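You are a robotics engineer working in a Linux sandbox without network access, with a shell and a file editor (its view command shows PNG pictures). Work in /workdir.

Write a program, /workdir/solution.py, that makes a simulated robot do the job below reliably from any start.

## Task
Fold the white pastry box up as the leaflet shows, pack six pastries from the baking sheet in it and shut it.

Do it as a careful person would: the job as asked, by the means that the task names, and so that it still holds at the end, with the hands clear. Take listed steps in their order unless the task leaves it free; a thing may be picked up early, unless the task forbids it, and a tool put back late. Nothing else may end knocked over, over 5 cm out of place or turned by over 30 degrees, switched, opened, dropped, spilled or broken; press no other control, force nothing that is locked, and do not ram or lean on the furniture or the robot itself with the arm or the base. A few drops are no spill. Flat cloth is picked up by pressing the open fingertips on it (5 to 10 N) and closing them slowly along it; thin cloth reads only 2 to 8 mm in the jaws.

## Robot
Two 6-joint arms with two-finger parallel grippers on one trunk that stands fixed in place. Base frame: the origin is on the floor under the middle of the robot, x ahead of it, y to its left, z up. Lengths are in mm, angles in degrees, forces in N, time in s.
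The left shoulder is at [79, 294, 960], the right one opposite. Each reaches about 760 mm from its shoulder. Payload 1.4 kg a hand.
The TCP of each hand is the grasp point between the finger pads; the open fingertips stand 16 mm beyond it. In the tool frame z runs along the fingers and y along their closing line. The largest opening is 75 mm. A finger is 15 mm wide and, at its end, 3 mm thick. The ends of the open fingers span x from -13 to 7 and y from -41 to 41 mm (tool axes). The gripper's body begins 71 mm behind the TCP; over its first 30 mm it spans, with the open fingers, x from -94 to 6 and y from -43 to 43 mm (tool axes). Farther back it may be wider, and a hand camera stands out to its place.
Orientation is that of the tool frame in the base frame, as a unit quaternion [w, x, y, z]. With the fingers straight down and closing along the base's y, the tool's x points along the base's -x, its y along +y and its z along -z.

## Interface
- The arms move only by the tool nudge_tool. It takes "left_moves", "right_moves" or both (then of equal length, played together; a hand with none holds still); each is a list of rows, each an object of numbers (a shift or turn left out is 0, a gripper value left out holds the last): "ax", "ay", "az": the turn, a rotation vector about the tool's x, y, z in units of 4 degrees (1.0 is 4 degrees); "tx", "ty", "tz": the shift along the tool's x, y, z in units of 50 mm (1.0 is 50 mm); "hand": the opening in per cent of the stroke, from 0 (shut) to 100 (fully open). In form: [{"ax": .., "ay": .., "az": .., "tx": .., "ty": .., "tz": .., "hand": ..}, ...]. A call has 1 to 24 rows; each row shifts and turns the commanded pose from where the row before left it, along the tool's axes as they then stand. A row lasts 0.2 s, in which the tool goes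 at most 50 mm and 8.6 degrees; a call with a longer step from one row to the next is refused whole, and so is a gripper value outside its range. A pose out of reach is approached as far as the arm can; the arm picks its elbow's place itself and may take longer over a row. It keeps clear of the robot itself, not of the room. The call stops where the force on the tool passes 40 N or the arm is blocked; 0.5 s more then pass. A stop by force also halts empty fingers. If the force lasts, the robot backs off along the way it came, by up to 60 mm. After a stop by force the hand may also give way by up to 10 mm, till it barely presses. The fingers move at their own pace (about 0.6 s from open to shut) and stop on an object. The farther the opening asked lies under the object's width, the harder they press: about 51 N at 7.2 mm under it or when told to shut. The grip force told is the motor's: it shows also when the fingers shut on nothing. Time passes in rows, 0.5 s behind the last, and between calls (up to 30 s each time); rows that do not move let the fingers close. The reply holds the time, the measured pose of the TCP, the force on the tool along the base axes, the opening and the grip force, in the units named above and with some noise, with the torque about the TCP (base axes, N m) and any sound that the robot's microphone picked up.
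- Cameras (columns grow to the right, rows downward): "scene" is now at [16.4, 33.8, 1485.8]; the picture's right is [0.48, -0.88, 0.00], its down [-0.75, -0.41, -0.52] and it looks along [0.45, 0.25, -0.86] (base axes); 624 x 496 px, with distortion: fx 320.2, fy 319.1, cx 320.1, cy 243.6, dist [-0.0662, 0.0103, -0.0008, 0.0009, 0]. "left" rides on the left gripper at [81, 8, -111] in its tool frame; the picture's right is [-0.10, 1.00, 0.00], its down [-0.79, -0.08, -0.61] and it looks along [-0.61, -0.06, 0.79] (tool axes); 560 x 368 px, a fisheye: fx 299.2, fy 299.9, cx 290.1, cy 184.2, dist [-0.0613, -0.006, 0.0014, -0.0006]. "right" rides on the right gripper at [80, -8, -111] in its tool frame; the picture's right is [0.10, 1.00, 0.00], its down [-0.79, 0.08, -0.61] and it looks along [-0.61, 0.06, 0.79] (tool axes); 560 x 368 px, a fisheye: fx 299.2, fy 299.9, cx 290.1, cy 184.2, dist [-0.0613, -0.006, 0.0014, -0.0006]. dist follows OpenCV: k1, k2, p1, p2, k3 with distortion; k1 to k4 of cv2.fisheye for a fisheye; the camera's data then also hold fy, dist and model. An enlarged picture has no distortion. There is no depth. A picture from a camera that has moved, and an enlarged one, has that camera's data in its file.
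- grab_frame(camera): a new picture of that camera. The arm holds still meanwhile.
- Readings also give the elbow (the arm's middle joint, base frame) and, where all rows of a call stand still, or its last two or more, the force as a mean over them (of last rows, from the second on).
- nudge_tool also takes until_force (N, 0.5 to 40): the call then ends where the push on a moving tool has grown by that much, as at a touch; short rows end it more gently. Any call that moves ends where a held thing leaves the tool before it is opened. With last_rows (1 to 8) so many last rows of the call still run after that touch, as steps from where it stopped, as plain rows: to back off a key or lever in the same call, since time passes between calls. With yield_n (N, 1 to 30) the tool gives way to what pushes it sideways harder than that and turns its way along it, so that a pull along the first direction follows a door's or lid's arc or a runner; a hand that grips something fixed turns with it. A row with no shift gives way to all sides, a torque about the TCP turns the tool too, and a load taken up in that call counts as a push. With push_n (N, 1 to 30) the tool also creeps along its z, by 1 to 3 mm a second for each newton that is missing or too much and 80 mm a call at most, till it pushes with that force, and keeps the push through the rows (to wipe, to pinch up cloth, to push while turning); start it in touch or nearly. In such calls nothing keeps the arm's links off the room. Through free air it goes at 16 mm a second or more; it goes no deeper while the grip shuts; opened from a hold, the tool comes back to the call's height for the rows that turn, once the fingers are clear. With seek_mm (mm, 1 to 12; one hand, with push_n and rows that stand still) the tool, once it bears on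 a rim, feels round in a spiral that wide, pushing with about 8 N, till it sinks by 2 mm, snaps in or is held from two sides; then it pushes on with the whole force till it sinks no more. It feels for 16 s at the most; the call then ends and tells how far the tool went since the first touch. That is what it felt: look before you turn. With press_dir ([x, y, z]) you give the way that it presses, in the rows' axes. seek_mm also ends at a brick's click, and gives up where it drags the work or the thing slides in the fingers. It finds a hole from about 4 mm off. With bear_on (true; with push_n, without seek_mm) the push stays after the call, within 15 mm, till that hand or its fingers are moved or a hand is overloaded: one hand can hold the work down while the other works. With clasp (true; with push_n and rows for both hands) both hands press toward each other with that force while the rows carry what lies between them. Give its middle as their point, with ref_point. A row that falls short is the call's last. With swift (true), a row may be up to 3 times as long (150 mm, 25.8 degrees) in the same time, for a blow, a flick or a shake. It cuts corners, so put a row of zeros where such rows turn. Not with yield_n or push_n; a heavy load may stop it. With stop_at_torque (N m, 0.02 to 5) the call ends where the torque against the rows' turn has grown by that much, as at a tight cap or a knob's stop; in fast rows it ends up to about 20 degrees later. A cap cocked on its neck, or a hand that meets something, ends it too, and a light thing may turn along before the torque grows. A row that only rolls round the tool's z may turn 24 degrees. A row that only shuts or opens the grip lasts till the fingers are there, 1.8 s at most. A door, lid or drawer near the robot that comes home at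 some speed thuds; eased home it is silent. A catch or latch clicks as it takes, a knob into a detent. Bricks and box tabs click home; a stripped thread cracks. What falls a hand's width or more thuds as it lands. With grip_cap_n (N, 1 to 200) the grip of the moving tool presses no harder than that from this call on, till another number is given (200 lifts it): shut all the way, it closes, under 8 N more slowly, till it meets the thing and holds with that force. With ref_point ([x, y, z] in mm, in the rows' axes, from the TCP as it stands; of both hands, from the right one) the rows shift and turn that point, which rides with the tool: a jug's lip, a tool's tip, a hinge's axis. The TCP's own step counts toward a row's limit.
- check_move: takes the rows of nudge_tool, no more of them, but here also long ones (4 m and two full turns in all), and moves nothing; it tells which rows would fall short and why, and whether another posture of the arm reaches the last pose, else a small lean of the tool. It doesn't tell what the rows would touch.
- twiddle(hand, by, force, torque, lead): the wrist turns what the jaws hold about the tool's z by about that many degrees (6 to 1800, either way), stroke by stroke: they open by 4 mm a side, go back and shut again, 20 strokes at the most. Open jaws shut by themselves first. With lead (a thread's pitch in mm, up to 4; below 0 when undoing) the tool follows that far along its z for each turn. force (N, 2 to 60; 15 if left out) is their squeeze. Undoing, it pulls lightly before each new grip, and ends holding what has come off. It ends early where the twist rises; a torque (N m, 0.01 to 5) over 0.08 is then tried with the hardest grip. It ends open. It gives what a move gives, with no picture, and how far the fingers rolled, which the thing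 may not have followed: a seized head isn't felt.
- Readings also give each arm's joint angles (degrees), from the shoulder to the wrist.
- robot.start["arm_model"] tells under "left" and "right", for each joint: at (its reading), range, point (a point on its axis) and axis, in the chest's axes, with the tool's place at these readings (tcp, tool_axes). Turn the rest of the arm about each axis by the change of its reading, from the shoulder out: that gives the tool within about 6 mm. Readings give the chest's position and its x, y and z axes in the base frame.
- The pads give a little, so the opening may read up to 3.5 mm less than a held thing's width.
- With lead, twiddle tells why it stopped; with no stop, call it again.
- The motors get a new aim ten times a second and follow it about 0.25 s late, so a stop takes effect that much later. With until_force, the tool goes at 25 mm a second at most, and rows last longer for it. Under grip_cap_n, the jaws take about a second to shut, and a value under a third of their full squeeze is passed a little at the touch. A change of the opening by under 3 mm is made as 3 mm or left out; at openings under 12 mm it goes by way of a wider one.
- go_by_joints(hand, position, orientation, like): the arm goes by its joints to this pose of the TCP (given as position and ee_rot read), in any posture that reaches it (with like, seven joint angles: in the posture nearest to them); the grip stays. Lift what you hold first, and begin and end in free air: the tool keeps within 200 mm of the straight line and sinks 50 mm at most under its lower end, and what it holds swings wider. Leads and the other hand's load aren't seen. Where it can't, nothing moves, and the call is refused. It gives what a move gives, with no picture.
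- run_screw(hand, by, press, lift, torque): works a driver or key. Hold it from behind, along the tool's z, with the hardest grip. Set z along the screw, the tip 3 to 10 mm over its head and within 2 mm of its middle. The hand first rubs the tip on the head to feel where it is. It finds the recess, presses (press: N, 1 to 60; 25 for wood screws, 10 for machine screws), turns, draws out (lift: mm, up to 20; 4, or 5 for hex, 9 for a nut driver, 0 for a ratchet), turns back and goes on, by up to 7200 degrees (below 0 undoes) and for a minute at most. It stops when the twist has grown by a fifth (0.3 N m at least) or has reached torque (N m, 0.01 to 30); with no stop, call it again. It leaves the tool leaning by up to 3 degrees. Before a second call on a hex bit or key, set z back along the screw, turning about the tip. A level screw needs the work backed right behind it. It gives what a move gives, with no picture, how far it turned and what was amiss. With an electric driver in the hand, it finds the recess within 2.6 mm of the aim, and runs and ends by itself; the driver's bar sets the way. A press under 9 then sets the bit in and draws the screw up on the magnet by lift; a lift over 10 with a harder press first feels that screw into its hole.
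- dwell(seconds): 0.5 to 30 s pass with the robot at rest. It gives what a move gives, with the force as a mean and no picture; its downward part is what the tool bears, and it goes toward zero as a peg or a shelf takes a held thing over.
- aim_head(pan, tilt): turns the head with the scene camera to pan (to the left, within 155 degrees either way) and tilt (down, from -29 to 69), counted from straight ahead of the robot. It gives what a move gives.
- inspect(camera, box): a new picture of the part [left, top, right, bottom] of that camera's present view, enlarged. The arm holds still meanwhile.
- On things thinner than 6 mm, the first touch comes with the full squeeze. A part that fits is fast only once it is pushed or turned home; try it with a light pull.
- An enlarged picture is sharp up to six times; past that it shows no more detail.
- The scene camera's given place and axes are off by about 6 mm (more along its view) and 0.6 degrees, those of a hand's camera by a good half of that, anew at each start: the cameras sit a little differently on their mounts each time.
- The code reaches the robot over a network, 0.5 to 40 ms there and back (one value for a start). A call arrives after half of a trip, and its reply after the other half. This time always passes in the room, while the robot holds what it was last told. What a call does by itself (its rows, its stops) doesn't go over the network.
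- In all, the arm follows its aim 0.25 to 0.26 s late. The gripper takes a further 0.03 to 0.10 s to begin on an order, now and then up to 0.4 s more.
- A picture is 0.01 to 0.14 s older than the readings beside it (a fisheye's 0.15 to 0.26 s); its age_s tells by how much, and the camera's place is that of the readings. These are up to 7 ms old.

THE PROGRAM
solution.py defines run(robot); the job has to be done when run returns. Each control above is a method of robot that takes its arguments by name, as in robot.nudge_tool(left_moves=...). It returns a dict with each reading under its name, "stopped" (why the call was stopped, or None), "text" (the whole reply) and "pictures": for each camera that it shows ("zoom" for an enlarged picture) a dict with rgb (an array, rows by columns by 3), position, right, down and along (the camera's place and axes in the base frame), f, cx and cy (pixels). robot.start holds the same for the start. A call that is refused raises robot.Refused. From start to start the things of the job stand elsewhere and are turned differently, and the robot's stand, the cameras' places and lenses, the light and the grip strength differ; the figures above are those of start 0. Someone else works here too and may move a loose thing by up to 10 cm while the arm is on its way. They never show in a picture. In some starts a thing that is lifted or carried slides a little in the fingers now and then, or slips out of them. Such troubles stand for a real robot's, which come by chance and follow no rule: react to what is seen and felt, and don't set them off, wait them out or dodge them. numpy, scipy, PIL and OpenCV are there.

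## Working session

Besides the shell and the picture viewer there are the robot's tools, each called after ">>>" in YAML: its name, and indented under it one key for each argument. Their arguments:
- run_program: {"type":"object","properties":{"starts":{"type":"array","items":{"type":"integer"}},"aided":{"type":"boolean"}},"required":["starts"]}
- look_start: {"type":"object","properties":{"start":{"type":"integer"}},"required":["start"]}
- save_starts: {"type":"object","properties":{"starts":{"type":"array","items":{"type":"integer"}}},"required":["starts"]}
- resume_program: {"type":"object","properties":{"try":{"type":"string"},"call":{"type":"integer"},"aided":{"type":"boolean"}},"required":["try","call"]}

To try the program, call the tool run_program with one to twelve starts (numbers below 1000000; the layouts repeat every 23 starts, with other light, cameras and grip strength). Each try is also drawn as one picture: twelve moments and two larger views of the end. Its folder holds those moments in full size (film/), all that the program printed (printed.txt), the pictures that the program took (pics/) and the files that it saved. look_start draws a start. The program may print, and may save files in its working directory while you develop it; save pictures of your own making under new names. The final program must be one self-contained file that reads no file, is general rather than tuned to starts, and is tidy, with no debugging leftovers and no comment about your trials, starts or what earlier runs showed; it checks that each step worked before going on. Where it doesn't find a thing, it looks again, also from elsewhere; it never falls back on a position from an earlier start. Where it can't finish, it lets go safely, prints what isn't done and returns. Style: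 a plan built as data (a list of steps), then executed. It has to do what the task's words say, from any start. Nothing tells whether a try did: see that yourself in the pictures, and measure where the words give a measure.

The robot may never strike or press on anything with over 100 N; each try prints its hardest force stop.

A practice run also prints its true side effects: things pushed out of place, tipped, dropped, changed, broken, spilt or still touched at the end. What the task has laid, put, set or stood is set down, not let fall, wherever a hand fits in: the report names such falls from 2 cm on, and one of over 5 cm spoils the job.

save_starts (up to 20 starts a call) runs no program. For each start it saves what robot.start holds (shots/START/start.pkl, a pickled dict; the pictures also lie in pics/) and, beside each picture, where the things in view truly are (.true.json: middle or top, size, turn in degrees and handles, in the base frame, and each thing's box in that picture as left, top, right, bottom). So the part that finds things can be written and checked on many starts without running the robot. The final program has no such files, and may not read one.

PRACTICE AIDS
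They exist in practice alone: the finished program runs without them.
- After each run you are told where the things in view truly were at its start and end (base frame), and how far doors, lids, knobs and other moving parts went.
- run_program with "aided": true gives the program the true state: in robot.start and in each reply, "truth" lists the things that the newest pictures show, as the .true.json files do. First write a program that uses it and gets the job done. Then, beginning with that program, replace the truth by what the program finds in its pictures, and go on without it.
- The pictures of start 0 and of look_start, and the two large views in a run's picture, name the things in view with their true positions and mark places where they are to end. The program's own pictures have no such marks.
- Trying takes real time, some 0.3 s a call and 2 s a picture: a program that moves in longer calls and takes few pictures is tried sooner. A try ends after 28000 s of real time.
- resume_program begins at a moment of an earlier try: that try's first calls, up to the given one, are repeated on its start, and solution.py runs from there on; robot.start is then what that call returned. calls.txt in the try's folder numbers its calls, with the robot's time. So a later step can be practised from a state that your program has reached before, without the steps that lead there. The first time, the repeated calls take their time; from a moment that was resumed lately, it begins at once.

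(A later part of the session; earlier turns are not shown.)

```bash
cd /workdir; ls; wc -l src/*.py dev/*.py | tail -60; cat src/a_base.py src/b_arm.py
```

```text
dev
pics
runs
shots
solution.py
src
start0
survey.py
    61 src/a_base.py
   365 src/b_arm.py
   176 src/c_box.py
   169 src/d_see.py
   453 src/e_fold.py
    69 dev/devlib.py
    17 dev/e1.py
    35 dev/e2.py
    28 dev/e3.py
    31 dev/f1.py
    19 dev/f10.py
    13 dev/f11.py
    15 dev/f12.py
     9 dev/f2.py
    20 dev/f3.py
    21 dev/f4.py
    22 dev/f5.py
    15 dev/f6.py
    16 dev/f7.py
    18 dev/f8.py
    18 dev/f9.py
    70 dev/fake.py
    91 dev/lib0.py
    16 dev/mont.py
     7 dev/off.py
    17 dev/v1.py
    15 dev/v10.py
     4 dev/v11.py
    14 dev/v2.py
    14 dev/v3.py
    16 dev/v4.py
    34 dev/v5.py
    21 dev/v6.py
    21 dev/v7.py
    21 dev/v8.py
    21 dev/v9.py
    83 dev/vis0.py
    48 dev/x1.py
     2 dev/x2.py
    14 dev/x3.py
    15 dev/x4.py
    14 dev/x5.py
     3 dev/x6.py
    36 dev/xc.py
     9 dev/xr.py
  2196 total
"""Fold the white pastry box up, pack six pastries in it and shut it.

Lengths are in mm, angles in degrees, forces in N. The box frame has u toward the box's right side,
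v toward its lid and w up from the table, with the origin under the middle of its base.
"""
from contextlib import suppress
from dataclasses import dataclass, field, replace

import cv2
import numpy as np
from scipy.optimize import least_squares
from scipy.spatial import cKDTree
from scipy.spatial.transform import Rotation

X, Y, Z = np.eye(3)


class Failed(Exception):
    """A step cannot be done or did not work."""


class Stopped(Failed):
    """The robot ended a move early."""


def vec(*values):
    return np.array(values, float)


def unit(a):
    return a / np.linalg.norm(a, axis=-1, keepdims=True)


def turn(rotvec):
    return cv2.Rodrigues(np.radians(np.asarray(rotvec, float)))[0]


def turn_of(matrix):
    return np.degrees(Rotation.from_matrix(matrix).as_rotvec())


def wrap(angle):
    return (angle + 180) % 360 - 180


def cross(a, b):
    a, b = np.asarray(a), np.asarray(b)
    return a[..., [1, 2, 0]] * b[..., [2, 0, 1]] - a[..., [2, 0, 1]] * b[..., [1, 2, 0]]


def frame(along, closing):
    """Tool axes with the fingers along one direction, closing as near to the other as can be."""
    z = unit(along)
    x = unit(cross(closing, z))
    return np.column_stack([x, cross(z, x), z])


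def downward(heading=0.0, pitch=0.0, lean=0.0):
    """Tool axes: fingers down, closing across the heading, pointing ahead by pitch and to the left by lean."""
    return turn(Z * heading) @ turn(X * lean) @ turn(-Y * pitch) @ np.diag([-1.0, 1.0, -1.0])


# ---------------------------------------------------------------- arms

JOINTS = [0, 1, 3, 4, 5, 6]
STIFFNESS = np.radians([80, 80, 80, 10, 10, 10])     # N m per degree
DEAD_BAND = vec(0.2, 0.45, 0.5, 0.42, 0.3, 0.32)     # what friction keeps a joint short of its aim
FLEX = 0.08 / STIFFNESS                              # give that the motors' readings do not show
TORQUE_NOISE = vec(0.7, 1, 1, 0.1, 0.1, 0.1)
AMPLE = 12.0                                         # a margin to the joints' ends past which more is no better
STROKE = 75.0
TIP = vec(0, 0, 16)
TABLE = 740.0
MOUNT_FRONT, MOUNT_TOP = 150.0, 895.0                # the plate that carries the arms
FINGER = np.array([(x, y, z) for z, wide, thick in ((16, 5, 2.5), (2, 16, 4), (-12, 28, 6), (-35, 56, 16), (-58, 85, 25))
                   for x in np.linspace(-wide, 6, 2 + wide // 30) for y in (0, thick)], float)
BULK = np.array([(x, y, z) for x in (-94, -60, -27, 6) for y in (-45, -15, 15, 45) for z in (-68, -100, -135)]
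                + [(x, y, z) for x in (70, 106) for y in (-25, 0, 25) for z in (-102, -138)] + [(20, 0, -150), (45, 0, -140)]
                + [(-44 + 45 * np.cos(a), 45 * np.sin(a), z) for a in np.arange(8) * np.pi / 4 for z in range(-165, -290, -30)])


@dataclass
class Aim:
    """The tool's point `at` lies on `point`; there it pushes on the world with `force` and twists it with `torque`."""
    point: np.ndarray
    axes: np.ndarray
    gap: float = None
    at: np.ndarray = field(default_factory=TIP.copy)
    force: np.ndarray = field(default_factory=lambda: np.zeros(3))
    torque: np.ndarray = field(default_factory=lambda: np.zeros(3))

    def about(self, at):
        """The same pose, told by another point of the tool."""
        return replace(self, point=self.point + self.axes @ (at - self.at), at=at)

    def shifted(self, shift, **changes):
        return replace(self, point=self.point + shift, **changes)

    def turned(self, origin, rotvec, **changes):
        step = turn(rotvec)
        return replace(self, point=origin + step @ (self.point - origin), axes=step @ self.axes, **changes)

    def tcp(self):
        return self.point - self.axes @ self.at

    def hull(self):
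        """Points on the outside of the gripper, its camera and its wrist."""
        finger = FINGER + Y * (self.gap or 0) / 2
        return np.vstack([finger, finger * vec(1, -1, 1), BULK]) @ self.axes.T + self.tcp()

    def room(self):
        """How far the gripper, but for its fingers' ends, stays from the table and from the robot's plate."""
        points = self.hull()
        points = points[(points - self.tcp()) @ self.axes[:, 2] < -30]
        return points[:, 2].min() - TABLE, np.maximum(points[:, 0] - MOUNT_FRONT, points[:, 2] - MOUNT_TOP).min() - 8

    def clearance(self, points, spare=0.0):
        """About how far the points are from the hand; the last `spare` mm of the fingers do not count."""
        x, y, z = ((points - self.tcp()) @ self.axes).T
        y, half = np.abs(y), (self.gap or 0) / 2
        wide, thick = np.interp(-z, [-16, 12, 58], [5, 28, 88]), np.interp(-z, [-16, 12, 55], [2.5, 6, 25])
        parts = [(x - 6, (-wide - x) * 0.7, half - y, y - half - thick, z - 16 + spare, -71 - z),
                 (x - 8, -94 - x, y - 45, z + 66, -140 - z),
                 (x - 106, 70 - x, y - 25, z + 102, -140 - z),
                 (x - 70, -x, y - 12, z + 130, -160 - z),
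                 (np.hypot(x + 44, y) - 45, z + 135, -290 - z)]
        return min(np.max(part, axis=0).min() for part in parts)

    def toward(self, other, share):
        def mix(a, b):
            return a + (b - a) * share
        axes = turn(turn_of(other.axes @ self.axes.T) * share) @ self.axes
        return Aim(mix(self.point, other.point), axes, mix(self.gap, other.gap), mix(self.at, other.at),
                   mix(self.force, other.force), mix(self.torque, other.torque))


class Arm:
    """Kinematics of one arm, its measured errors, and what it was last told."""

    def __init__(self, start, name):
        model = start["arm_model"][name]
        chest, origin = np.array(start["chest axes"]).T, np.array(start["chest position"])
        self.name = name
        self.side = 1 if name == "left" else -1
        self.home = np.array(model["at"], float)[JOINTS]
        self.range = np.array(model["range"], float)[JOINTS]
        self.points = np.array(model["point"])[JOINTS] @ chest.T + origin
        self.spins = unit(np.array(model["axis"])[JOINTS] @ chest.T)
        self.home_tcp = chest @ np.array(model["tcp"]) + origin
        self.home_axes = Rotation.from_matrix(chest @ np.array(model["tool_axes"]).T).as_matrix()
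        self.offset = np.zeros(6)
        self.mount = np.zeros(6)
        self.read(start)
        self.adopt()
        camera, (tcp, axes) = start["pictures"][name], self.chain(self.q)[:2]
        frame = Rotation.from_matrix(np.column_stack([camera["right"], camera["down"], camera["along"]])).as_matrix()
        self.camera = axes.T @ (camera["position"] - tcp), axes.T @ frame

    def chain(self, q):
        """TCP, tool axes, and each joint's place and axis."""
        axes, shift, points, spins = np.eye(3), np.zeros(3), [], []
        for point, spin, angle in zip(self.points, self.spins, q - self.home):
            points.append(axes @ point + shift)
            spins.append(axes @ spin)
            step = turn(spin * angle)
            shift = shift + axes @ (point - step @ point)
            axes = axes @ step
        return axes @ self.home_tcp + shift, axes @ self.home_axes, np.array(points), np.array(spins)

    def solve(self, tcp, axes, q, margin=0.0):
        """Joint angles near q that give the pose with that margin to the joints' ends, or None."""
        low, high = self.range[:, 0] + margin, self.range[:, 1] - margin
        for _ in range(40):
            place, frame, points, spins = self.chain(q)
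            error = np.r_[tcp - place, 200 * np.radians(turn_of(axes @ frame.T))]
            if np.linalg.norm(error) < 0.03:
                return q
            jacobian = np.vstack([cross(spins, place - points).T, 200 * spins.T])
            step = np.degrees(np.linalg.solve(jacobian.T @ jacobian + 30 * np.eye(6), jacobian.T @ error))
            after = np.clip(q + step * min(1.0, 20 / np.abs(step).max()), low, high)
            if np.abs(after - q).max() < 1e-4:
                break
            q = after
        return None

    def levers(self, q, at):
        """Joint torques (N m) for each newton at the tool's point `at`."""
        tcp, axes, points, spins = self.chain(q)
        return cross(spins, tcp + axes @ at - points) / 1000

    def sag(self, q):
        tcp, axes, points, spins = self.chain(q)
        masses = [(1, 1.47, (points[1] + points[2]) / 2), (2, 0.98, (points[2] + points[3]) / 2),
                  (3, 0.47, points[4]), (4, 0.4, points[5]), (5, 0.7, tcp + axes @ vec(-26, 0, -93))]
        torque = np.zeros(6)
        for last, mass, centre in masses:
            torque[:last + 1] -= 9.81e-3 * mass * cross(spins, centre - points)[:last + 1, 2]
        return FLEX * torque

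    def note(self, tcp, axes, near):
        exact = self.solve(tcp, axes, near, -5)
        self.q = near if exact is None else exact

    def read(self, reply):
        w, x, y, z = reply[self.name + "_ee_rot"]
        self.note(np.array(reply[self.name + "_position"], float), Rotation.from_quat([x, y, z, w]).as_matrix(),
                  np.array(reply[self.name + "_joint angles"], float)[JOINTS])
        self.gap = float(reply[self.name + "_finger_gap"])

    def adopt(self):
        """Take the pose as read for the commanded one."""
        self.told = self.due = self.wanted = self.q.copy()
        self.slack = np.zeros(6)
        self.aim = Aim(*self.pose(), self.gap)

    def load(self):
        """Joint torques with which the arm presses on something."""
        return STIFFNESS * (self.told - self.slack - self.q)

    def true_angles(self):
        return self.q + self.offset + self.sag(self.q) - FLEX * self.load()

    def pose(self, at=TIP):
        """Where the tool's point `at` truly is, and the tool's axes."""
        tcp, axes = self.chain(self.true_angles())[:2]
        return tcp + axes @ at, axes

    def push(self, at=None):
        """The force that the tool puts on the world, reckoned from how far the joints trail."""
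        levers = self.levers(self.q, self.aim.at if at is None else at)
        return np.linalg.lstsq(levers / TORQUE_NOISE[:, None], self.load() / TORQUE_NOISE, rcond=None)[0]

    def middle(self, point):
        """A posture in the middle of the joints' ranges that faces the point."""
        def bearing(place):
            return np.degrees(np.arctan2(*(place - self.points[0])[1::-1]))
        wrist = self.chain(np.r_[self.home[:4], 90, 0])[0]
        return vec(self.home[0] + self.spins[0, 2] * wrap(bearing(point) - bearing(wrist)), 35, 95, 40, 90, 0)

    def angles_for(self, aim, near=None, margin=4.0):
        """The readings at which the tool is truly at the aim, and the torques for its force; None out of reach."""
        q = self.solve(aim.tcp(), aim.axes, self.middle(aim.point) if near is None else near + self.offset, -4)
        if q is None:
            return None
        torque = self.levers(q, aim.at) @ aim.force + self.chain(q)[3] @ aim.torque
        q = q - self.offset - self.sag(q) + FLEX * torque
        for angles in (q, q + torque / STIFFNESS):
            if np.any(angles < self.range[:, 0] + margin) or np.any(angles > self.range[:, 1] - margin):
                return None
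        return q, torque

    def row(self, gap):
        """The next row toward the joint angles that are due."""
        tcp, axes = self.chain(self.told)[:2]
        for share in 0.8 ** np.arange(20):
            told = self.due if share == 1 else self.told + share * (self.due - self.told)
            new_tcp, new_axes = self.chain(told)[:2]
            shift, angle = axes.T @ (new_tcp - tcp), turn_of(axes.T @ new_axes)
            if np.linalg.norm(shift) < 49 and np.linalg.norm(angle) < 8.4:
                break
        self.told = told
        row = dict(zip(("tx", "ty", "tz", "ax", "ay", "az"), map(float, np.r_[shift / 50, angle / 4])))
        row["hand"] = float(np.clip(100 * gap / STROKE, 0, 100))
        return row

    def steps_to(self, aim, pace):
        """Number of rows from the last aim to this one."""
        shift = np.linalg.norm(aim.tcp() - self.aim.tcp()) + 2.5 * np.linalg.norm(aim.force - self.aim.force)
        angle = np.linalg.norm(turn_of(aim.axes @ self.aim.axes.T)) + 0.9 * np.linalg.norm(aim.force - self.aim.force)
        return int(np.ceil(max(shift / pace, angle / min(7.0, 0.5 * pace), 1)))

    def rows_to(self, aim, count):
        """Rows to the aim, with what friction and the wanted force take added to the command."""
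        start = self.aim
        if abs(start.at[1] - aim.at[1]) > abs(start.gap - aim.gap) / 2 + 1 or np.any(start.at[::2] != aim.at[::2]):
            start = start.about(aim.at)
        rows = []
        for share in np.arange(1, count + 1) / count:
            between = start.toward(aim, share)
            found = self.angles_for(between, self.wanted, 0.8)
            if found is None:
                raise Failed(f"the {self.name} hand cannot reach {between.point.round()}")
            rows.append(self.row_for(*found, between.gap))
        self.aim = aim
        return rows

    def row_for(self, q, torque, gap):
        self.slack = np.clip(self.slack + 4 * (q - self.wanted), -DEAD_BAND, DEAD_BAND)
        self.wanted = q
        self.due = q + torque / STIFFNESS + self.slack
        return self.row(gap)

    def swing_to(self, aim):
        """Aims on the way that the joints take to this one, kept as high as the lower end."""
        found = self.angles_for(aim)
        if found is None:
            raise Failed(f"the {self.name} hand cannot reach {aim.point.round()}")
        start, end = self.wanted + self.offset + self.sag(self.wanted), found[0] + self.offset + self.sag(found[0])
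        count = int(np.ceil(np.abs(end - start).max() / 12))
        aims = []
        for share in np.arange(1, count) / max(count, 1):
            tcp, axes = self.chain(start + (end - start) * share)[:2]
            between = Aim(tcp + axes @ TIP, axes)
            low = min(self.aim.about(TIP).point[2], aim.about(TIP).point[2]) - between.point[2]
            aims.append(between.shifted(Z * low) if low > 0 and self.angles_for(between.shifted(Z * low)) else between)
        return [replace(between, gap=aim.gap) for between in aims] + [aim]

    def margin(self, aims):
        """How far the joints stay from their ends on the way through the aims; below 0 where one is out of reach."""
        least, near = 90.0, None
        for aim in aims:
            found = self.angles_for(aim, near, 0.0) if min(aim.room()) > 7 else None
            if found is None:
                return -1.0
            near = found[0]
            told = near + found[1] / STIFFNESS
            if Aim(*self.chain(told)[:2], aim.gap, np.zeros(3)).room()[1] < 7:
                return -1.0
            least = min(least, *(np.minimum(near, told) - self.range[:, 0]), *(self.range[:, 1] - np.maximum(near, told)))
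        return least

    def best(self, options, aims_of, others=(), things=None):
        """The first option whose aims leave ample room to the joints' ends and to the other hand's aims, else the roomiest."""
        tree = cKDTree(np.vstack([aim.hull() for aim in others])) if others else None
        chosen, most = None, 2.0
        for option in options:
            aims = aims_of(option)
            score = min(AMPLE, (min(tree.query(aim.hull())[0].min() for aim in aims) - 22) / 2) if others else AMPLE
            if things is not None and score > most:
                score = min(score, 1.5 * min(aim.clearance(things) for aim in aims))
            score = min(score, self.margin(aims)) if score > most else score
            if score > most:
                chosen, most = option, score
            if most >= AMPLE:
                break
        if chosen is None:
            raise Failed(f"the {self.name} hand cannot reach {aims_of(options[0])[0].point.round()}")
        return chosen

    def over(self, aim, height):
        """The aim raised toward that height as far as the arm reaches, without its force."""
        free = replace(aim, force=np.zeros(3), torque=np.zeros(3))
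        lifts = (free.shifted(Z * lift) for lift in np.arange(height - aim.point[2], 0, -8))
        return next((lifted for lifted in lifts if self.angles_for(lifted, None, 5)), free)

    def miss(self):
        return self.pose(self.aim.at)[0] - self.aim.point


class Body:
    """Both arms and the cameras."""

    def __init__(self, robot):
        self.robot = robot
        self.left, self.right = Arm(robot.start, "left"), Arm(robot.start, "right")
        self.arms = (self.left, self.right)
        self.reply = robot.start

    def other(self, arm):
        return self.right if arm is self.left else self.left

    def take(self, reply):
        self.reply = reply
        for arm in self.arms:
            arm.read(reply)

    def play(self, rows, **options):
        for first in range(0, max(map(len, rows.values())), 24):
            moves = {arm.name + "_moves": part[first:first + 24] for arm, part in rows.items()}
            self.take(self.robot.nudge_tool(**moves, **options))
            if "ound" in self.reply["text"] or "heard" in self.reply["text"]: log("SOUND", [l for l in self.reply["text"].split("\n") if "ound" in l or "heard" in l])
            if "short by" in self.reply["text"]: log("SHORT", [l for l in self.reply["text"].split("\n") if "short by" in l])
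            if self.reply["stopped"]:
                for arm in rows:
                    arm.adopt()
                raise Stopped(f"a move was {self.reply['stopped']}")

    def move(self, paths, pace=35.0, rest=0, **options):
        """Lead each arm through its list of aims; the lists' items are reached together."""
        saved = {arm: dict(vars(arm)) for arm in paths}
        rows = {arm: [] for arm in paths}
        try:
            for index in range(max(map(len, paths.values()))):
                aims = {arm: path[min(index, len(path) - 1)] for arm, path in paths.items()}
                aims = {arm: aim if aim.gap is not None else replace(aim, gap=arm.aim.gap) for arm, aim in aims.items()}
                count = max(arm.steps_to(aim, pace) for arm, aim in aims.items())
                for arm, aim in aims.items():
                    rows[arm] += arm.rows_to(aim, count)
        except Failed:
            for arm, state in saved.items():
                vars(arm).update(state)
            raise
        while any(arm.told is not arm.due for arm in paths):
            for arm in paths:
                rows[arm].append(arm.row(arm.aim.gap))
        self.play({arm: part + [{"hand": part[-1]["hand"]}] * rest for arm, part in rows.items()}, **options)

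    def go(self, arm, *aims, **options):
        self.move({arm: list(aims)}, **options)

    def insist(self, arm, aim, **options):
        """Go to the aim although what is between the fingers gives way."""
        for _ in range(3):
            with suppress(Stopped):
                return self.go(arm, aim, **options)
            log("  insist", self.reply["stopped"])
        log("  gave up")

    def guide(self, arm, aim, drift, ways, rounds=2, pace=12):
        """Go to the aim and make up what the tool misses it by along those ways; returns the new allowance."""
        for _ in range(rounds):
            self.insist(arm, aim.shifted(drift), pace=pace)
            miss = ways @ (arm.pose(aim.at)[0] - aim.point)
            drift = drift - 0.8 * miss @ ways
            log('      miss', miss, 'drift', ways @ drift)
            if np.linalg.norm(miss) < 3:
                break
        return drift

    def travel(self, goals, rest=0):
        """Swing each arm through free air to its aim."""
        for arm in goals:
            if np.abs(arm.told - arm.q).max() > 2:
                log("ASTRAY", arm.name, arm.told - arm.q)
                arm.adopt()
        self.move({arm: arm.swing_to(aim) for arm, aim in goals.items()}, pace=45, rest=rest)
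```

```bash
cd /workdir; cat src/c_box.py
```

```text
# ---------------------------------------------------------------- the blank

CARD = 2.8


@dataclass
class Panel:
    parent: str
    hinge: np.ndarray       # a point of the crease in the flat blank
    outward: np.ndarray     # from the crease into this panel
    outline: np.ndarray


def blank_panels():
    def mirrored(points):
        return [(-u, v) for u, v in points[::-1]]

    def add(name, parent, hinge, outward, outline):
        panels[name] = Panel(parent, vec(*hinge, CARD / 2), vec(*outward, 0), np.array(outline, float))

    def middle(name, parent, hinge, way, half):
        add(name, parent, (0, hinge), (0, way), half + mirrored(half))

    def pair(name, parent, hinge, outward, outline):
        add("right " + name, parent.format("right"), hinge, outward, outline)
        add("left " + name, parent.format("left"), (-hinge[0], hinge[1]), (-outward[0], outward[1]), mirrored(outline))

    panels = {}
    middle("base", None, 0, 0, [(101.5, -76.7), (101.5, 76.7)])
    pair("side", "base", (101.5, 0), (1, 0), [(101.5, -73.3), (144.6, -73.3), (144.6, 73.3), (101.5, 73.3)])
    pair("front ear", "{} side", (124, -73.3), (0, -1),
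         [(105.3, -73.3), (105.3, -128.5), (133.5, -128.5), (143, -109), (143, -73.3)])
    pair("back ear", "{} side", (124, 73.3), (0, 1), [(105.3, 73.3), (143, 73.3), (143, 104), (133, 123.6), (105.3, 123.6)])
    middle("front wall", "base", -76.7, -1, [(103, -119.7), (103, -76.7)])
    middle("wall top", "front wall", -119.7, -1, [(99.2, -126.6), (99.2, -119.7)])
    middle("inner wall", "wall top", -126.6, -1,
           [(38, -166.8), (40, -169.7), (71, -169.7), (73, -166.8), (96.3, -166.8), (99, -126.6)])
    middle("back wall", "base", 76.7, 1, [(101.7, 76.7), (101.7, 119.9)])
    middle("lid", "back wall", 119.9, 1, [(97.4, 119.9), (97.4, 263)])
    pair("lid wing", "lid", (97.3, 191), (1, 0),
         [(97.3, 126.3), (104, 129), (112, 135.5), (120, 144), (126.5, 153.5), (132.5, 164.5), (132.5, 243), (97.3, 256)])
    middle("lid flap", "lid", 263, 1, [(93, 263), (81, 298)])
    return panels


PANELS = blank_panels()
SLOTS = [np.array([(u - 18.5, -72.3), (u - 18.5, -67.4), (u + 18.5, -67.4), (u + 18.5, -72.3)]) for u in (-56.4, 56.4)]


def edge_samples(outline, step):
    """Points along a polygon's sides, with their normals to the right of the way round."""
    points, normals = [], []
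    for a, b in zip(outline, np.roll(outline, -1, axis=0)):
        length = np.linalg.norm(b - a)
        count = max(1, int(length / step)) if length >= 6 else 0
        for share in (np.arange(count) + 0.5) / max(count, 1):
            points.append(a + (b - a) * (1.5 + share * (length - 3)) / length)
            normals.append(vec(b[1] - a[1], a[0] - b[0]) / length)
    return np.reshape(points, (-1, 2)), np.reshape(normals, (-1, 2))


def within(outline, points):
    """Which of the points lie inside the polygon."""
    inside = np.zeros(points.shape[:-1], bool)
    x, y = points[..., 0], points[..., 1]
    for (ax, ay), (bx, by) in zip(outline, np.roll(outline, -1, axis=0)):
        if ay != by:
            inside ^= ((ay > y) != (by > y)) & (x < ax + (y - ay) * (bx - ax) / (by - ay))
    return inside


def cut_edges(name, step=5.0):
    """Samples of a panel's cut edges (not its creases), with outward normals, in the flat blank."""
    points, normals = edge_samples(PANELS[name].outline, step)
    free = ~np.any([within(panel.outline, points + normals) for panel in PANELS.values()], axis=0)
    parts = [(points[free], normals[free])] + [edge_samples(slot, step) for slot in SLOTS if name == "base"]
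    return tuple(np.vstack(column) for column in zip(*parts))


CUTS = {name: cut_edges(name) for name in PANELS}


def face_points(name, step=7.0):
    outline = PANELS[name].outline
    grid = np.stack(np.meshgrid(*map(np.arange, outline.min(0) + 1, outline.max(0), (step, step))), -1).reshape(-1, 2)
    points = np.vstack([grid[within(outline, grid)], edge_samples(outline, step)[0]])
    return np.column_stack([points, np.full(len(points), CARD / 2)])


FACES = {name: face_points(name) for name in PANELS}


@dataclass
class Crease:
    """A crease in the base frame; a panel at 0 degrees lies `out` from it and at 90 degrees `up`."""
    origin: np.ndarray
    out: np.ndarray
    up: np.ndarray

    @property
    def axis(self):
        return cross(self.out, self.up)

    def way(self, angle):
        return np.cos(np.radians(angle)) * self.out + np.sin(np.radians(angle)) * self.up

    def point(self, angle, radius):
        return self.origin + radius * self.way(angle)

    def slid(self, along):
        return replace(self, origin=self.origin + along * self.axis)


@dataclass
class Box:
    """Where the box lies and how far each crease is folded."""
    x: float
    y: float
    yaw: float
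    folds: dict = field(default_factory=dict)

    @property
    def axes(self):
        return turn(Z * self.yaw)

    def at(self, u, v=None, w=0.0):
        """A point of the box frame in the base frame."""
        local = u if v is None else vec(u, v, w)
        return local @ self.axes.T + vec(self.x, self.y, TABLE)

    def local(self, points):
        return (points - vec(self.x, self.y, TABLE)) @ self.axes

    def toward(self, other, share):
        return replace(self, x=self.x + (other.x - self.x) * share, y=self.y + (other.y - self.y) * share,
                       yaw=self.yaw + wrap(other.yaw - self.yaw) * share)

    def folded(self, changes):
        return replace(self, folds={**self.folds, **changes})

    def placement(self, name):
        """The turn and shift that take a panel from the flat blank to its place in the base frame."""
        panel = PANELS[name]
        if panel.parent is None:
            return self.axes, vec(self.x, self.y, TABLE)
        axes, shift = self.placement(panel.parent)
        fold = turn(cross(panel.outward, Z) * self.fold(name))
        return axes @ fold, shift + axes @ (panel.hinge - fold @ panel.hinge)

    def crease(self, name):
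        panel = PANELS[name]
        axes, shift = self.placement(panel.parent)
        return Crease(axes @ panel.hinge + shift, axes @ panel.outward, axes @ Z)

    def fold(self, name):
        return self.folds.get(name, 0.0)

    def on(self, name, points):
        """Points of a panel, given in the flat blank, in the base frame."""
        axes, shift = self.placement(name)
        return np.asarray(points, float) @ axes.T + shift

    def cloud(self, *left_out):
        """Points all over the panels that stand off the table."""
        points = np.vstack([self.on(name, FACES[name]) for name in PANELS if name not in left_out])
        return points[points[:, 2] > TABLE + 12]


def lifted(points, height):
    return np.column_stack([points, np.full(len(points), height)])


FLAT_POINTS = lifted(np.vstack([points for points, _ in CUTS.values()]), CARD)
FLAT_NORMALS = lifted(np.vstack([normals for _, normals in CUTS.values()]), 0.0)
```

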